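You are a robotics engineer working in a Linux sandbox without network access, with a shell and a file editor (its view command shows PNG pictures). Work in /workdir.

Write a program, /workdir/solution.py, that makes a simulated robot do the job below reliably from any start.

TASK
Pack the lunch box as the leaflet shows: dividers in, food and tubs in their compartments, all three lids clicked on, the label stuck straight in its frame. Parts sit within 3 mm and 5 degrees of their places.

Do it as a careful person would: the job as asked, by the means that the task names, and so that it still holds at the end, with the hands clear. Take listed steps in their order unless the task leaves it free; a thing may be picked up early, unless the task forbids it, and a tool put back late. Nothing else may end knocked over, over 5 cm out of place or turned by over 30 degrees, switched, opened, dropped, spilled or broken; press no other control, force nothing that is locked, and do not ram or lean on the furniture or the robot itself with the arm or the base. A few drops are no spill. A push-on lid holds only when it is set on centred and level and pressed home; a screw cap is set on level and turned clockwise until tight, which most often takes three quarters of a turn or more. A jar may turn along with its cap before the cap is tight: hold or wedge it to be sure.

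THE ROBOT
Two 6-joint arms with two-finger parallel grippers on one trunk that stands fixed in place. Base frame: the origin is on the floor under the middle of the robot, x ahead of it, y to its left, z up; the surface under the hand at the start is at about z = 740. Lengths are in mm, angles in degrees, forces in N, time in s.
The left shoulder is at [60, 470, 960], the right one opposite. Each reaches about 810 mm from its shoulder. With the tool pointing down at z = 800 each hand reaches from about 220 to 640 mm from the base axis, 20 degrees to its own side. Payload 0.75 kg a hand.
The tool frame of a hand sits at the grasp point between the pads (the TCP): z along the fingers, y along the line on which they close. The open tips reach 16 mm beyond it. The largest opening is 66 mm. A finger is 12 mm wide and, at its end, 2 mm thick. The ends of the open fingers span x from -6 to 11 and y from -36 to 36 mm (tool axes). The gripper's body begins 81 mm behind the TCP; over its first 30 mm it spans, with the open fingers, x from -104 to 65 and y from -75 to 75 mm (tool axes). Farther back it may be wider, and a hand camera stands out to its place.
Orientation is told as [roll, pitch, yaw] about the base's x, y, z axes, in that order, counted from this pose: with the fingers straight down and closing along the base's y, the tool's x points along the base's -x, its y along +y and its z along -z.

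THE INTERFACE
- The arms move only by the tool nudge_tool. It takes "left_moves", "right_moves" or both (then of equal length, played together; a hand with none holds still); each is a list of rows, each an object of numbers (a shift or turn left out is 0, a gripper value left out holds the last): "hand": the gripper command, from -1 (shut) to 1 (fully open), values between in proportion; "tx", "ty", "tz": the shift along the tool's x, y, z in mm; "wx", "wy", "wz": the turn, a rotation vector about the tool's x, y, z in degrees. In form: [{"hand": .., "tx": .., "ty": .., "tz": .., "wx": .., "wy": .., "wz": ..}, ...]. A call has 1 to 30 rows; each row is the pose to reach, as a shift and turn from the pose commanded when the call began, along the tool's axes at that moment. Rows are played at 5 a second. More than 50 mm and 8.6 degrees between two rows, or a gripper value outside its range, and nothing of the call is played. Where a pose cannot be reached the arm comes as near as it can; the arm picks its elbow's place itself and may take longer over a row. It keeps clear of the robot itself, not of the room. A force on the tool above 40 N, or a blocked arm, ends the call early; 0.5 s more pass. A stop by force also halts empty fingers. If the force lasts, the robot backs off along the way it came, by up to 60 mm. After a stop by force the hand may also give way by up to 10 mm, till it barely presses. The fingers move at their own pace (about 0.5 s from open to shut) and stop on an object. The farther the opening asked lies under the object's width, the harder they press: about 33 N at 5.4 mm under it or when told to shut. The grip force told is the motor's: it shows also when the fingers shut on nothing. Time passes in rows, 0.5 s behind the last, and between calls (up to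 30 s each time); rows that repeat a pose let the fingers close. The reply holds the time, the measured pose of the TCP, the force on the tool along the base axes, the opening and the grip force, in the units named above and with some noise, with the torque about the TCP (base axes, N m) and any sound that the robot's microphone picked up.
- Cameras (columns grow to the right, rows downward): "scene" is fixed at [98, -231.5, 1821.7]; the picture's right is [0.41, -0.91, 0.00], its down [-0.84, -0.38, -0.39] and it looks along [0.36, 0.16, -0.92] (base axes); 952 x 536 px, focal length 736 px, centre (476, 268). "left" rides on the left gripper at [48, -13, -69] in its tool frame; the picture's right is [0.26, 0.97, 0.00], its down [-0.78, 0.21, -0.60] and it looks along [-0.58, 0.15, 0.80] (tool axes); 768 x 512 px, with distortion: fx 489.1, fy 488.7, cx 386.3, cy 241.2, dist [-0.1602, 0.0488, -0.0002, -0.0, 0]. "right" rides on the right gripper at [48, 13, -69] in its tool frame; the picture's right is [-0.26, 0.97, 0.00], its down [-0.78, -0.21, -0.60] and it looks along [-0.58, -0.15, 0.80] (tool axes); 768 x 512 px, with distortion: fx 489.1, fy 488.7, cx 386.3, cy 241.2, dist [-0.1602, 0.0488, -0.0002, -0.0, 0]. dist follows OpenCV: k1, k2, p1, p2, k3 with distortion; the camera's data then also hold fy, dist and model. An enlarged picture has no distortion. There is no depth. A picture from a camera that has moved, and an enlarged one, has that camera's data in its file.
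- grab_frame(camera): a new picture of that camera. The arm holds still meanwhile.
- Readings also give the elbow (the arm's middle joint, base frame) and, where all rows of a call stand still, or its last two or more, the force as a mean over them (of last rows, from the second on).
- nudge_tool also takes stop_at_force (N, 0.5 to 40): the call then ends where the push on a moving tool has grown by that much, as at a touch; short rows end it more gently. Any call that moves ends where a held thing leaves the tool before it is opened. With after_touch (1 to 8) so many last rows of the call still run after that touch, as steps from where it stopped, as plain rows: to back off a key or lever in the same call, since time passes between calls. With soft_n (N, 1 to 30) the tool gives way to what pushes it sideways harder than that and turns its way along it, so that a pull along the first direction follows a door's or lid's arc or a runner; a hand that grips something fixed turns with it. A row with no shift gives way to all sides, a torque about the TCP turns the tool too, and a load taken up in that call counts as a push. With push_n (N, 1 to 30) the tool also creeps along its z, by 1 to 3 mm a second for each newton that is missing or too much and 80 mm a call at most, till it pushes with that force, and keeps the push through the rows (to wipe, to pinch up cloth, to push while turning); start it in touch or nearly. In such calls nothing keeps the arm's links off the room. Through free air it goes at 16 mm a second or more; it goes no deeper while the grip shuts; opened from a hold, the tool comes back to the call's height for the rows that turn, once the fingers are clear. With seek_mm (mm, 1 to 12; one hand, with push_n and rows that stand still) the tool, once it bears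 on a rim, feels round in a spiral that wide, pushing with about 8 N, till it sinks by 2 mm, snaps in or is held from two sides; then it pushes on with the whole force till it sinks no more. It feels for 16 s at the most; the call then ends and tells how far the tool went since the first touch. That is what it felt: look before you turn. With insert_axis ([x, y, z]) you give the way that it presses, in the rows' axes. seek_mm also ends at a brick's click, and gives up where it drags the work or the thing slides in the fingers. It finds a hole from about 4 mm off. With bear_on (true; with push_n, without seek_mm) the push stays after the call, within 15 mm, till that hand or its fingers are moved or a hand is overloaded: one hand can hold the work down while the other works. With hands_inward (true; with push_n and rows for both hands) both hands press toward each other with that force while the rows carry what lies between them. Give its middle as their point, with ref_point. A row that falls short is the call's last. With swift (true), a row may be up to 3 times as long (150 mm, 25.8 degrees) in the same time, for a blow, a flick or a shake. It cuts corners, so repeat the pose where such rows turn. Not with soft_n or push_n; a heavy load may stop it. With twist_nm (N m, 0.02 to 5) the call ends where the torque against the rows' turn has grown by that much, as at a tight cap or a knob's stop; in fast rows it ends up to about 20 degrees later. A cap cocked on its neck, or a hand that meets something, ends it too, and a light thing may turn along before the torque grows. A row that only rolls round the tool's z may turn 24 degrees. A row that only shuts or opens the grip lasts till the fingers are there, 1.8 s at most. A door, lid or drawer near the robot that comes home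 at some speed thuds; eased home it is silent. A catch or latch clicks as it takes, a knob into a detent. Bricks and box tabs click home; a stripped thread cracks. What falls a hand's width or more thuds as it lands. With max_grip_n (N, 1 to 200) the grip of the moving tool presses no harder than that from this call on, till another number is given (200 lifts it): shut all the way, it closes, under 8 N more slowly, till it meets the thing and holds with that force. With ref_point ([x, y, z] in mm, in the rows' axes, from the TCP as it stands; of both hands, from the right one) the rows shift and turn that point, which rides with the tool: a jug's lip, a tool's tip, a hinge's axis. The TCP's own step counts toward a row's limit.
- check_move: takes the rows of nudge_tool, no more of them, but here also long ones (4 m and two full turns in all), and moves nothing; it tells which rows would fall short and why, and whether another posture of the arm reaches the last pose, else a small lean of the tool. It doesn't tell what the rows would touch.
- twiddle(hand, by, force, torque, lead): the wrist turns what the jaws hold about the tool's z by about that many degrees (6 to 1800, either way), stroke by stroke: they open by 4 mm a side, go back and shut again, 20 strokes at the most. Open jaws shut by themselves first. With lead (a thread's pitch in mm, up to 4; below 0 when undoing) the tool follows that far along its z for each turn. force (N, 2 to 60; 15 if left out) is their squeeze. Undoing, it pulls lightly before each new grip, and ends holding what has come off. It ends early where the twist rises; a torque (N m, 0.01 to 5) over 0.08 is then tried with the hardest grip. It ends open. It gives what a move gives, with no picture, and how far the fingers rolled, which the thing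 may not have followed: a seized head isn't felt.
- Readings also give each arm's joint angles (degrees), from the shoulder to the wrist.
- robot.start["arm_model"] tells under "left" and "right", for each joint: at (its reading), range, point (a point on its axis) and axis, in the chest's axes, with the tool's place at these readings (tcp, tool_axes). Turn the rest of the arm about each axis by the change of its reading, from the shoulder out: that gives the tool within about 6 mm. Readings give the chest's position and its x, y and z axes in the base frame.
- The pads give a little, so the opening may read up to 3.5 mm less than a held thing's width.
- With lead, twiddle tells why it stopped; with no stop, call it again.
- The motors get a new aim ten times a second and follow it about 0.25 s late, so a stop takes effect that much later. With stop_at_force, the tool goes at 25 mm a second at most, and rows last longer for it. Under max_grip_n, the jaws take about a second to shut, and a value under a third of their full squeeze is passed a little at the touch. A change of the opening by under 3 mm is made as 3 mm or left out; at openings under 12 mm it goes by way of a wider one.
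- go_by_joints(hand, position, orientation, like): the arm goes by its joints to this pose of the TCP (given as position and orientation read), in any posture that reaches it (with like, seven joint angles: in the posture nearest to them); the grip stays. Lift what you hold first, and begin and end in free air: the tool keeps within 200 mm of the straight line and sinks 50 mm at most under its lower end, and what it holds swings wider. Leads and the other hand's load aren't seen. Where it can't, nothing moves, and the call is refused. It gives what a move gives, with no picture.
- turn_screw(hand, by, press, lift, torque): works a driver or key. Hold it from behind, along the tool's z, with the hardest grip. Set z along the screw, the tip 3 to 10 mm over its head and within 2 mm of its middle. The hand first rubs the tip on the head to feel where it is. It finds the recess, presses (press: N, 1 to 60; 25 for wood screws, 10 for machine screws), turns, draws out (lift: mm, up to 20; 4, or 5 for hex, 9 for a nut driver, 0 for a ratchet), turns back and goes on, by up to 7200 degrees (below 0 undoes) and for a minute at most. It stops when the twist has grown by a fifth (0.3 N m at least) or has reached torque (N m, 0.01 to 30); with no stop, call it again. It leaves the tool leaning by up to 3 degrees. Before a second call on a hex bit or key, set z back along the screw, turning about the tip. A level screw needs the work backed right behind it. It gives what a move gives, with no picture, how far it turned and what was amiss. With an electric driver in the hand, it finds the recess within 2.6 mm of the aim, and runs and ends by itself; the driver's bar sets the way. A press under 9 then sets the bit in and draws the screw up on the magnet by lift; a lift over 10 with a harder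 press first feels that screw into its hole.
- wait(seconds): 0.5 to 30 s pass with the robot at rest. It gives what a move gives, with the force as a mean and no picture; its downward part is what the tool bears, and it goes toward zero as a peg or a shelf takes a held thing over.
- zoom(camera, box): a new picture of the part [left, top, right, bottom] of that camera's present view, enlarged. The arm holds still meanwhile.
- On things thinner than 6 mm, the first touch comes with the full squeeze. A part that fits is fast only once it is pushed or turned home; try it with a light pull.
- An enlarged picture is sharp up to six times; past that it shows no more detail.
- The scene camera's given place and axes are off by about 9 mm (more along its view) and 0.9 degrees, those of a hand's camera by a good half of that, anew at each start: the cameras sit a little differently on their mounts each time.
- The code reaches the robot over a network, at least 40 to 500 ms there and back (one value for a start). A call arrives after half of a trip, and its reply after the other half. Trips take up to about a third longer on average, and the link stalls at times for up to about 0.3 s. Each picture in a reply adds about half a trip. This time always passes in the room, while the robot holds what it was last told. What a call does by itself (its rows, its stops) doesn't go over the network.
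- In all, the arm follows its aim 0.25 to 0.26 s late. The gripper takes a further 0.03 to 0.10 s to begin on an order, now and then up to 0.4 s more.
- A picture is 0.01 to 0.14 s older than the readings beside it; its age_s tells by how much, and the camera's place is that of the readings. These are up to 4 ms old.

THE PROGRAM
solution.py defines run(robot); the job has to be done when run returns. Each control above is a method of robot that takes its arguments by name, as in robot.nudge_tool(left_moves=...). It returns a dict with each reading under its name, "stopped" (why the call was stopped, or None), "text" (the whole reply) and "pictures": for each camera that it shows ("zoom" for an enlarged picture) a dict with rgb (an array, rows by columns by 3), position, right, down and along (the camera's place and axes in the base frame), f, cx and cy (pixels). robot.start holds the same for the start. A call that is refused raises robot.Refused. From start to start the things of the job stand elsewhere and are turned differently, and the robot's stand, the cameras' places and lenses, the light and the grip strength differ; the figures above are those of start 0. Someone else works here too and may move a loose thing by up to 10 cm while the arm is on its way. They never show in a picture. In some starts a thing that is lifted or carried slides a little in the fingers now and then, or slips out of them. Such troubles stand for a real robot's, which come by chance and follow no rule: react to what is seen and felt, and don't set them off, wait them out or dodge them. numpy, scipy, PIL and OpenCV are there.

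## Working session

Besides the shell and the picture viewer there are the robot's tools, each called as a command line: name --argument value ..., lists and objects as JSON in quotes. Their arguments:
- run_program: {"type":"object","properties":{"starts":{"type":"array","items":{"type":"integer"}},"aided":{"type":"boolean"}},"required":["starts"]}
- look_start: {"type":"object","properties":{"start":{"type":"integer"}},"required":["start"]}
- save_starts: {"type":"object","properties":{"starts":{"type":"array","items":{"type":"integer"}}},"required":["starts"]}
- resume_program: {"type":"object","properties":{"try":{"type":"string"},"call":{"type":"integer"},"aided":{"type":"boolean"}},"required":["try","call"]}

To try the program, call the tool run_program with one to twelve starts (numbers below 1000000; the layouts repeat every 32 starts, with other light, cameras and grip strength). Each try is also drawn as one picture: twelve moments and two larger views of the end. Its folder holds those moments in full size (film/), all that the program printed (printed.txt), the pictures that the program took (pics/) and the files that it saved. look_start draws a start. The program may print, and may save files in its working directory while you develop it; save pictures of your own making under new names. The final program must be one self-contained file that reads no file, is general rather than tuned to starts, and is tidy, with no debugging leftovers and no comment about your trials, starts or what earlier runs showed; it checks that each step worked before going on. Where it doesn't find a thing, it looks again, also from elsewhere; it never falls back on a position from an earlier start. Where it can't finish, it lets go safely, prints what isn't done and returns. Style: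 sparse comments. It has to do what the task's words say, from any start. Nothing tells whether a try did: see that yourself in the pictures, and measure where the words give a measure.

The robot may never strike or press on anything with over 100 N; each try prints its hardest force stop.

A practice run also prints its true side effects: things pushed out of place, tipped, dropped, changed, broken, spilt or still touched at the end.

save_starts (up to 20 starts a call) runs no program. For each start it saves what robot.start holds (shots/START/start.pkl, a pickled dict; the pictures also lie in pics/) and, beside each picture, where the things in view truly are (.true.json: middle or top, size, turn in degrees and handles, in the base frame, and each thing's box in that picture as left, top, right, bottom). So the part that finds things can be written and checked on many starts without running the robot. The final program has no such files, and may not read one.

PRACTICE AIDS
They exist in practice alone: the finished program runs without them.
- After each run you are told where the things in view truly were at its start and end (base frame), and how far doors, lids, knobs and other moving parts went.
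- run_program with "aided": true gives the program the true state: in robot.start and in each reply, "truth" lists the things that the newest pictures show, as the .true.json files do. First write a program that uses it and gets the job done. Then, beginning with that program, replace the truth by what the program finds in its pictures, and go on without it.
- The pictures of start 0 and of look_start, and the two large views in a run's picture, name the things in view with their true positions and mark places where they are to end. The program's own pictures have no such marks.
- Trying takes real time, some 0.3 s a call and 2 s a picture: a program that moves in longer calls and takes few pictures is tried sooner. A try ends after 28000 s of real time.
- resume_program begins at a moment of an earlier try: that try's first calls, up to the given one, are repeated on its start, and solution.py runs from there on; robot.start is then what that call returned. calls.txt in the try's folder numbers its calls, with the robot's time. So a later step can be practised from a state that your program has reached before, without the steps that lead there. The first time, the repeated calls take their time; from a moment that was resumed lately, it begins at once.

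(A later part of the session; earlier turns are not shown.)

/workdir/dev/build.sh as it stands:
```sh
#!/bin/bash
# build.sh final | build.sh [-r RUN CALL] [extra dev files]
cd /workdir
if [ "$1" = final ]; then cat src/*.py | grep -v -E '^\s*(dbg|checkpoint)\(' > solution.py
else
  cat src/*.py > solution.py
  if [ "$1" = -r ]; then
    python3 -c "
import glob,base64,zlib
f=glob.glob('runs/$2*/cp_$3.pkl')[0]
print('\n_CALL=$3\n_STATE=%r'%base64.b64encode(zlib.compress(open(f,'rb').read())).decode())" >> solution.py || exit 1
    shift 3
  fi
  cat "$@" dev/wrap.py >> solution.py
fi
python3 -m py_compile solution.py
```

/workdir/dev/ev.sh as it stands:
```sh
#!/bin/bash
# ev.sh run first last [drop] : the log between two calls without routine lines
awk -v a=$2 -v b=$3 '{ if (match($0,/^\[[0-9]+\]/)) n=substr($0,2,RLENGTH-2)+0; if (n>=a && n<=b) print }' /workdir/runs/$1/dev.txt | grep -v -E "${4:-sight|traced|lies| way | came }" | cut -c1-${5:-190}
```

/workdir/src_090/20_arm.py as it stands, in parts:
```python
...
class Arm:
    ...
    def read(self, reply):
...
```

```bash
cd /workdir && cat dev/score.py | head -40; grep "lies croquette" runs/093_start356/dev.txt | cut -c1-120; echo; grep "lies chicken" runs/093_start353/dev.txt | tail -9 | cut -c1-120; echo;  grep "lies chicken" runs/093_start354/dev.txt | tail -6 | cut -c1-120; echo;  grep "lies chicken" runs/093_start352/dev.txt | tail -3 | cut -c1-120
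```

```text
exec(open('/workdir/dev/lib.py').read())
import re
W={'long divider':[(0,0)],'short divider':[(-40.5,0),(40.5,0)],'small croquette':[(-81,43.5)],'glazed rib':[(0,43.5)],'chicken bite':[(61.5,61.5),(100.5,61.5),(81,25.5)],
 'rice roll slice':[(-81,-63.5),(-81,-23.5)],'radish tub':[(0,-43.5)],'sauce tub':[(81,-43.5)],'round tub lid':[(0,-43.5),(81,-43.5)],'lunch box label':[(0,0)]}
def score(T):
    b=[t for t in T if 'cream' in t['name']][0]; ins=[t for t in T if t['name'] in W]
    def errs(yaw,c):
        B=standing(*c,0,yaw); out=[]
        for t in ins:
            p=B.inv()(t['centre'])[:2]; e=min((p-w for w in np.array(W[t['name']],float)),key=norm); out.append(e)
        return np.array(out)
    yaw=min((b['yaw'],b['yaw']+180),key=lambda y:np.abs(errs(y,b['centre'][:2])).sum())
    ys=[wrap(t['yaw']-yaw,90) for t in ins if 'divider' in t['name']]+[0,0]; yaw+=np.clip(np.mean(ys),-.5,.5)
    E=errs(yaw,b['centre'][:2]); txt=[]
    for t,e in zip(ins,E):
        a=wrap(t['yaw']-yaw,90) if any(w in t['name'] for w in('croq','rib','label','divider')) else 0
        if norm(e)>2.0 or abs(a)>3 or t.get('tilt',0)>2 or 'label' in t['name']: txt.append('%s %.1f(%.1f,%.1f) a%.0f t%s z%d'%(t['name'].split()[-1],norm(e),*e,a,t.get('tilt'),t['centre'][2]))
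    return len(ins),txt
if __name__=='__main__':
  for d in sorted(glob.glob('/workdir/runs/%03d_*'%int(sys.argv[1]))):
    n=os.path.basename(d); txt=open(d+'/dev.txt').read()
    if 'DONE' not in txt: print(n,'not done'); continue
    T=[r['truth'] for _,_,r in load(n) if r.get('truth') and r['pictures']][-1]
    print(n,'landings',len(re.findall(r'\]       band .* tilt [0-4] ',txt))-1,*score(T))
[209]    lies croquette True [-1.47 -0.81] 0.5 ('true', array([-2.4, -0.9,  0.8]), 1, 0)
[256]    lies croquette True [-1.42 -0.85] 0.9 ('true', array([-2.4, -0.9,  0.8]), 1, 0)
[300]    lies croquette True [-1.43 -0.84] 0.9 ('true', array([-2.4, -0.9,  0.8]), 1, 0)
[341]    lies croquette True [-1.47 -0.84] 0.9 ('true', array([-2.4, -0.9,  0.8]), 1, 0)
[381]    lies croquette True [-1.46 -0.84] 0.9 ('true', array([-2.4, -0.9,  0.8]), 1, 0)
[402]    lies croquette True [-1.48 -0.84] 0.9 ('true', array([-2.4, -0.9,  0.8]), 1, 0)
[427]    lies croquette True [-1.39 -0.84] 0.9 ('true', array([-2.4, -0.9,  0.8]), 1, 0)
[458]    lies croquette True [-1.44 -0.83] 0.9 ('true', array([-2.4, -0.9,  0.8]), 1, 0)
[485]    lies croquette True [-1.38 -0.83] 0.9 ('true', array([-2.4, -0.9,  0.8]), 1, 0)
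[495]    lies croquette True [-1.41 -0.8 ] 0.9 ('true', array([-2.4, -0.9,  0.8]), 1, 0)
[504]    lies croquette True [-1.45 -0.81] 0.7 ('true', array([-2.4, -0.9,  0.8]), 1, 0)
[514]    lies croquette True [-1.46 -0.79] 0.8 ('true', array([-2.4, -0.9,  0.8]), 1, 0)
[515]    lies croquette True [-1.47 -0.79] 0.9 ('true', array([-2.4, -0.9,  0.8]), 1, 0)
[558]    lies croquette True [-1.46 -0.79] 0.8 ('true', array([-2.4, -0.9,  0.8]), 1, 0)
[582]    lies croquette True [-1.5  -0.81] 0.8 ('true', array([-2.4, -0.9,  0.8]), 1, 0)
[597]    lies croquette True [-1.52 -0.8 ] 0.8 ('true', array([-2.4, -0.9,  0.8]), 1, 0)
[654]    lies croquette True [-1.5  -0.81] 0.9 ('true', array([-2.4, -0.9,  0.8]), 1, 0)
[709]    lies croquette True [-1.45 -0.82] 0.7 ('true', array([-2.4, -0.9,  0.8]), 1, 0)

[696]    lies chicken bite True [ 0.15 -0.92] -60.0 ('true', array([-0.1, -0.9,  0.5]), 40, 0)
[697]    lies chicken bite True [-1.18  0.81] -75.0 ('true', array([-1.8,  2.1,  0.5]), 16, 0)
[697]    lies chicken bite True [-0.21  0.31] -90.0 ('true', array([-0.9,  0.6,  0.5]), 0, 0)
[756]    lies chicken bite True [ 0.14 -0.93] -60.0 ('true', array([-0.1, -0.9,  0.5]), 40, 0)
[757]    lies chicken bite True [-1.19  0.77] -75.0 ('true', array([-1.8,  2.1,  0.5]), 16, 0)
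[757]    lies chicken bite True [-0.19  0.35] -90.0 ('true', array([-0.9,  0.6,  0.5]), 0, 0)
[814]    lies chicken bite True [ 0.11 -0.87] -60.0 ('true', array([-0.1, -0.9,  0.5]), 40, 0)
[815]    lies chicken bite True [-1.16  0.9 ] -75.0 ('true', array([-1.8,  2.1,  0.5]), 16, 0)
[815]    lies chicken bite True [-0.19  0.34] -90.0 ('true', array([-0.9,  0.6,  0.5]), 0, 0)

[627]    lies chicken bite True [0.43 0.17] 30.0 ('true', array([ 1.1, -0.5,  0.5]), -55, 0)
[627]    lies chicken bite True [-0.58 -1.45] 45.0 ('true', array([ 0.1, -2.4,  0.5]), -41, 0)
[627]    lies chicken bite True [-0.08 -0.45] 30.0 ('true', array([ 1. , -0.7,  0.5]), -55, 0)
[645]    lies chicken bite True [0.46 0.19] 30.0 ('true', array([ 1.1, -0.5,  0.5]), -55, 0)
[645]    lies chicken bite True [-0.57 -1.44] 45.0 ('true', array([ 0.1, -2.4,  0.5]), -41, 0)
[645]    lies chicken bite True [-0.1  -0.52] 30.0 ('true', array([ 1. , -0.7,  0.5]), -55, 0)

[772]    lies chicken bite True [ 0.82 -0.3 ] 30.0 ('true', array([ 0.2, -0.4,  0.5]), -65, 0)
[772]    lies chicken bite True [-0.64 -0.61] 45.0 ('true', array([-1.7, -0.1,  0.5]), -52, 0)
[772]    lies chicken bite True [ 1.1  -0.19] 45.0 ('true', array([1. , 0.3, 0.5]), -51, 0)
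```

```bash
cd /workdir && cat > dev/t_final.py <<'E'
import glob,re,numpy as np,collections
np.set_printoptions(precision=2,suppress=True)
D=collections.defaultdict(list)
for d in sorted(glob.glob('/workdir/runs/07[2356]_*')+glob.glob('/workdir/runs/09[03]_*')):
    txt=open(d+'/dev.txt').read()
    if 'DONE' not in txt: continue
    rows=re.findall(r"\[(\d+)\]    lies ([a-z ]+?) True \[ *(\S+) +(\S+?) *\] \S+ \('true', array\(\[ *(\S+?) *, +(\S+?) *,",txt)
    rows=rows[-9:]
    for i,r in enumerate(rows): D[(i,r[1])].append([float(x) for x in r[2:]])
al=[]
for k,v in sorted(D.items()):
    v=np.array(v); e=v[:,:2]-v[:,2:]; al.append(v)
    print(k,len(v),'est mean',v[:,:2].mean(0),'|est| 50/90/max',np.percentile(np.hypot(*v[:,:2].T),[50,90,100]),'est-true mean',e.mean(0),'sd',e.std(0),'|true|max %.1f'%np.hypot(*v[:,2:].T).max())
E
python3 dev/t_final.py
```

```text
(0, 'croquette') 66 est mean [-0.04 -0.43] |est| 50/90/max [1.12 1.58 1.88] est-true mean [ 0.13 -0.15] sd [0.52 0.65] |true|max 2.6
(1, 'rib') 66 est mean [ 0.1  -0.25] |est| 50/90/max [0.95 1.51 1.76] est-true mean [0.16 0.07] sd [0.41 0.43] |true|max 2.7
(2, 'chicken bite') 66 est mean [-0.04  0.05] |est| 50/90/max [1.1  1.62 1.84] est-true mean [0.13 0.26] sd [0.64 0.57] |true|max 2.6
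(3, 'chicken bite') 66 est mean [-0.24  0.09] |est| 50/90/max [1.03 1.56 1.99] est-true mean [ 0.25 -0.04] sd [0.48 0.65] |true|max 2.8
(4, 'chicken bite') 66 est mean [ 0.07 -0.08] |est| 50/90/max [0.9  1.51 1.8 ] est-true mean [ 0.18 -0.14] sd [0.47 0.57] |true|max 2.5
(5, 'rice roll') 66 est mean [ 0.15 -0.2 ] |est| 50/90/max [0.82 1.32 1.65] est-true mean [0.04 0.08] sd [0.48 0.51] |true|max 2.4
(6, 'rice roll') 66 est mean [ 0.14 -0.18] |est| 50/90/max [0.91 1.58 1.89] est-true mean [0.02 0.15] sd [0.52 0.49] |true|max 2.5
(7, 'closed tub') 66 est mean [0.23 0.05] |est| 50/90/max [0.88 1.52 2.01] est-true mean [0.16 0.01] sd [0.5  0.42] |true|max 2.3
(8, 'closed tub') 66 est mean [ 0.08 -0.  ] |est| 50/90/max [0.98 1.47 1.66] est-true mean [0.11 0.03] sd [0.43 0.53] |true|max 2.8
```

```bash
cd /workdir && dev/ev.sh 093_start353 245 300 "sight|traced|lies| way | came |foot" 170 | head -50; echo; dev/ev.sh 093_start356 484 530 "sight|traced|lies| way | came " 200 | head -40
```

```text
== checkpoint 247 t 505.2
[249] chicken bite right boxed cost 18.5 lean 24 [ 371.11 -233.85  744.  ] [67.48 60.74 48.96 24.   60.9  28.05] [  46.18   23.46  126.15  -51.95   20.3  -162.77]
[253]    spot [ 0.32 -0.58  0.  ]
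[259]       lower [ 2.37  0.46 -1.65 -0.02  0.03 -0.41] [-2.8 -7.8  3.4]
[263]    grip [ 0.38  1.96  3.54  0.17 -0.09  0.29] width 31.1 force 3.5
[263]    mishap the right hand can't reach its place
[265]       lower [-1.74 -0.45 -1.85 -0.34  0.2   0.21] [-2.2 -4.2  2.4]
[267]    release [-0.75 -1.66  1.58 -0.61  0.27  0.43] [ 1.1  4.5 -1.1]
== checkpoint 270 t 567.9
[272] chicken bite right boxed cost 17.6 lean 24 [ 371.11 -233.85  744.  ] [67.35 60.45 49.55 24.08 60.68 27.78] [  46.18   23.46  126.15  -51.95   20.3  -162.77]
[276]    spot [ 0.5  -0.32  0.  ]
[280]       lower [ 2.09 -1.02 -0.82 -0.22 -0.2   0.01] [ -3.9 -11.4   1.7]
[288]    grip [-0.29  2.18  2.98 -0.13  0.43 -0.01] width 29.4 force 2.9
[288]    mishap the right hand can't reach its place
   <call 289 t=618.1> stopped in row 4 (right hand): the held thing left the tool; the commanded pose is now the measured one []
[289]    mishap the chicken bite slipped out
== checkpoint 294 t 624.2
[296] LOOK [218.9  122.89 744.  ] [([222.0, 123.0, 758.0], -74.0, 0)] None
[297] chicken bite left relay cost 2.6 lean 0 [392.  12. 740.] [  65.35   27.02  113.59    1.25   38.18 -113.24] [ 53.9   57.36  53.54   1.31  67.87 -94.74]
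[300]    spot [0.51 0.9  0.  ]

== checkpoint 485 t 1183.4
[485] rice roll right boxed cost 5.6 lean 0 [275.32 -57.94 744.  ] [63.03 38.07 90.58 -2.85 50.43 53.48] [63.29 38.11 90.48 -2.85 50.48 53.73]
[488]    trim [-0.01 -0.28 -0.56 -0.04  0.06  0.04] 66 72
[492]       lower [ 0.59  1.13 -0.23 -0.06 -0.17  0.06] [1.2 0.6 2.4]
[493]       lower [ 0.6   1.43  4.98  0.23 -0.26  0.1 ] [-0.6 -0.8  9.6]
== checkpoint 495 t 1206.7
[495] rice roll right boxed cost 6.5 lean 0 [275.41 -57.93 744.  ] [62.98 37.93 90.86 -2.85 50.3  53.44] [63.28 38.12 90.47 -2.85 50.49 53.73]
[498]    trim [-0.22 -0.44 -0.66 -0.1   0.04  0.07] 65 74
[501]       lower [ 1.15  1.83  0.59 -0.02 -0.08  0.  ] [1.  2.4 3.3]
[502]       lower [ 0.74  1.76  5.27  0.51 -0.45  0.13] [0.5 0.8 9.1]
== checkpoint 504 t 1229.5
[504] rice roll right boxed cost 6.2 lean 0 [275.41 -57.89 744.  ] [63.02 37.95 90.81 -2.85 50.32 53.47] [63.28 38.12 90.46 -2.85 50.49 53.74]
[507]    trim [-0.1  -0.53 -0.43 -0.1   0.05  0.05] 63 70
[511]       lower [ 0.27  1.06 -0.07  0.06 -0.06 -0.13] [0.2 1.6 2.4]
[512]       lower [ 0.5   2.05  5.33  0.47 -0.23 -0.08] [0.5 1.1 9.4]
== checkpoint 515 t 1253.1
[517] radish tub left relay cost 0.0 lean 0 [250.  92. 744.] [28.48 37.67 91.23  4.3  50.79 29.53] [ 61.7   31.54 101.83   4.25  46.07  32.75]
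[520]    spot [-0.45  1.05  0.  ]
[522]       lower [ 1.98 -0.21  0.2   0.03 -0.25  0.17] [ 2.  -0.4  3. ]
[525]    grip [ 0.34  1.06 -0.27  0.32  0.05  0.17] width 47.2 force 8.5
[527]       lower [ 1.67  0.44 -0.83  0.41 -0.43 -0.05] [ 1.  -1.   1.8]
[528]    release [ 1.73  0.13  0.46  0.27 -0.47 -0.06] [ 0.9 -1.8 -0.6]
== checkpoint 530 t 1291.6
```

```bash
cd /workdir && ls && dev/build.sh final && python3 dev/lint.py 120; wc -l solution.py; diff solution.py final_092.py && echo same; cat dev/score2.py; cat dev/moved.py
```

```text
__pycache__
dev
final_077.py
final_079.py
final_092.py
pics
runs
shots
solution.py
src
src_038
src_042
src_043
src_045
src_050
src_054
src_060
src_073
src_074
src_076
src_077
src_079
src_090
start0
t_cam.py
t_col.py
t_div.py
t_div2.py
t_exp.py
t_fb.py
t_fb2.py
t_fb3.py
t_fing.py
t_fing2.py
t_fing3.py
t_fing4.py
t_fr.py
t_fr2.py
t_fr3.py
t_l40.py
t_l79.py
t_park.py
t_piv.py
t_piv2.py
t_rad.py
t_rad2.py
t_rad3.py
t_rim.py
t_rim2.py
t_rim3.py
t_rim4.py
t_sil.py
v
undefined set()
2688 lines; long: [] over120: 0
2687 solution.py
same
import sys,numpy as np
from scipy.optimize import least_squares
# line: start box(x y yaw) long(x y) short short croq(x y yaw) rib(x y yaw) roll roll bite bite bite radish sauce label(x y yaw)
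N=['long','short','short','croq','rib','roll','roll','bite','bite','bite','radish','sauce','label']
W={'long':[(0,0)],'short':[(-40.5,0),(40.5,0)],'croq':[(-81,43.5)],'rib':[(0,43.5)],'bite':[(61.5,61.5),(100.5,61.5),(81,25.5)],'roll':[(-81,-63.5),(-81,-23.5)],'radish':[(0,-43.5)],'sauce':[(81,-43.5)],'label':[(0,0)]}
wrap=lambda a,p:(a+p/2)%p-p/2
for l in open(sys.argv[1]):
    v=list(map(float,l.split()))
    if not v: continue
    s=int(v.pop(0)); b=[v.pop(0) for _ in range(3)]; P=[];A=[]
    for n in N:
        P.append((v.pop(0),v.pop(0))); A.append(v.pop(0) if n in('croq','rib','label') else None)
    assert not v,s
    P=np.array(P)
    def errs(x,y,yaw):
        c,sn=np.cos(np.radians(yaw)),np.sin(np.radians(yaw)); Q=(P-[x,y])@np.array([[c,-sn],[sn,c]])
        return np.array([min((q-w for w in np.array(W[n],float)),key=np.linalg.norm) for n,q in zip(N,Q)])
    yaw=min((b[2],b[2]+180),key=lambda y:np.abs(errs(b[0],b[1],y)).sum())
    E=errs(b[0],b[1],yaw); d=np.linalg.norm(E,axis=1)
    # the box's pose within the rounding of its numbers that suits the dividers and the parts best
    r=least_squares(lambda x:np.r_[(errs(b[0]+x[0],b[1]+x[1],yaw+x[2])/np.where(np.arange(13)<3,0.5,1.0)[:,None]).ravel(),x/0.29],np.zeros(3),bounds=(-.5,.5)).x
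    E2=errs(b[0]+r[0],b[1]+r[1],yaw+r[2]); d2=np.linalg.norm(E2,axis=1)
    print(s,'worst as rounded %.1f %s; best box pose %.1f'%(d.max(),N[d.argmax()],d2.max()),[(n,e.round(1).tolist()) for n,e in zip(N,E2) if np.linalg.norm(e)>2],'angle',max(abs(wrap(a-yaw,180)) for a in A if a is not None))
import cv2,glob,sys,numpy as np
ds=[d for r in sys.argv[1:] for d in sorted(glob.glob('/workdir/runs/%03d_*'%int(r)))]
T=[]
for d in ds:
    fs=sorted(glob.glob(d+'/film/*.png')); a,b=(cv2.resize(cv2.imread(f),(400,225),interpolation=cv2.INTER_AREA).astype(np.float32) for f in (fs[0],fs[-1]))
    dark=cv2.dilate(np.uint8((a.max(2)<70)|(b.max(2)<70)),np.ones((3,3)))>0
    diff=(np.abs(a-b).max(2)>45)&~dark
    im=(0.75*b).astype(np.uint8); im[diff]=(255,0,255)
    cv2.putText(im,d.split('/')[-1].replace('start',''),(2,14),0,0.5,(0,255,0),1); T.append(im)
while len(T)%4: T.append(T[0]*0)
cv2.imwrite('/workdir/v/a.png',np.vstack([np.hstack(T[k:k+4]) for k in range(0,len(T),4)]))
```

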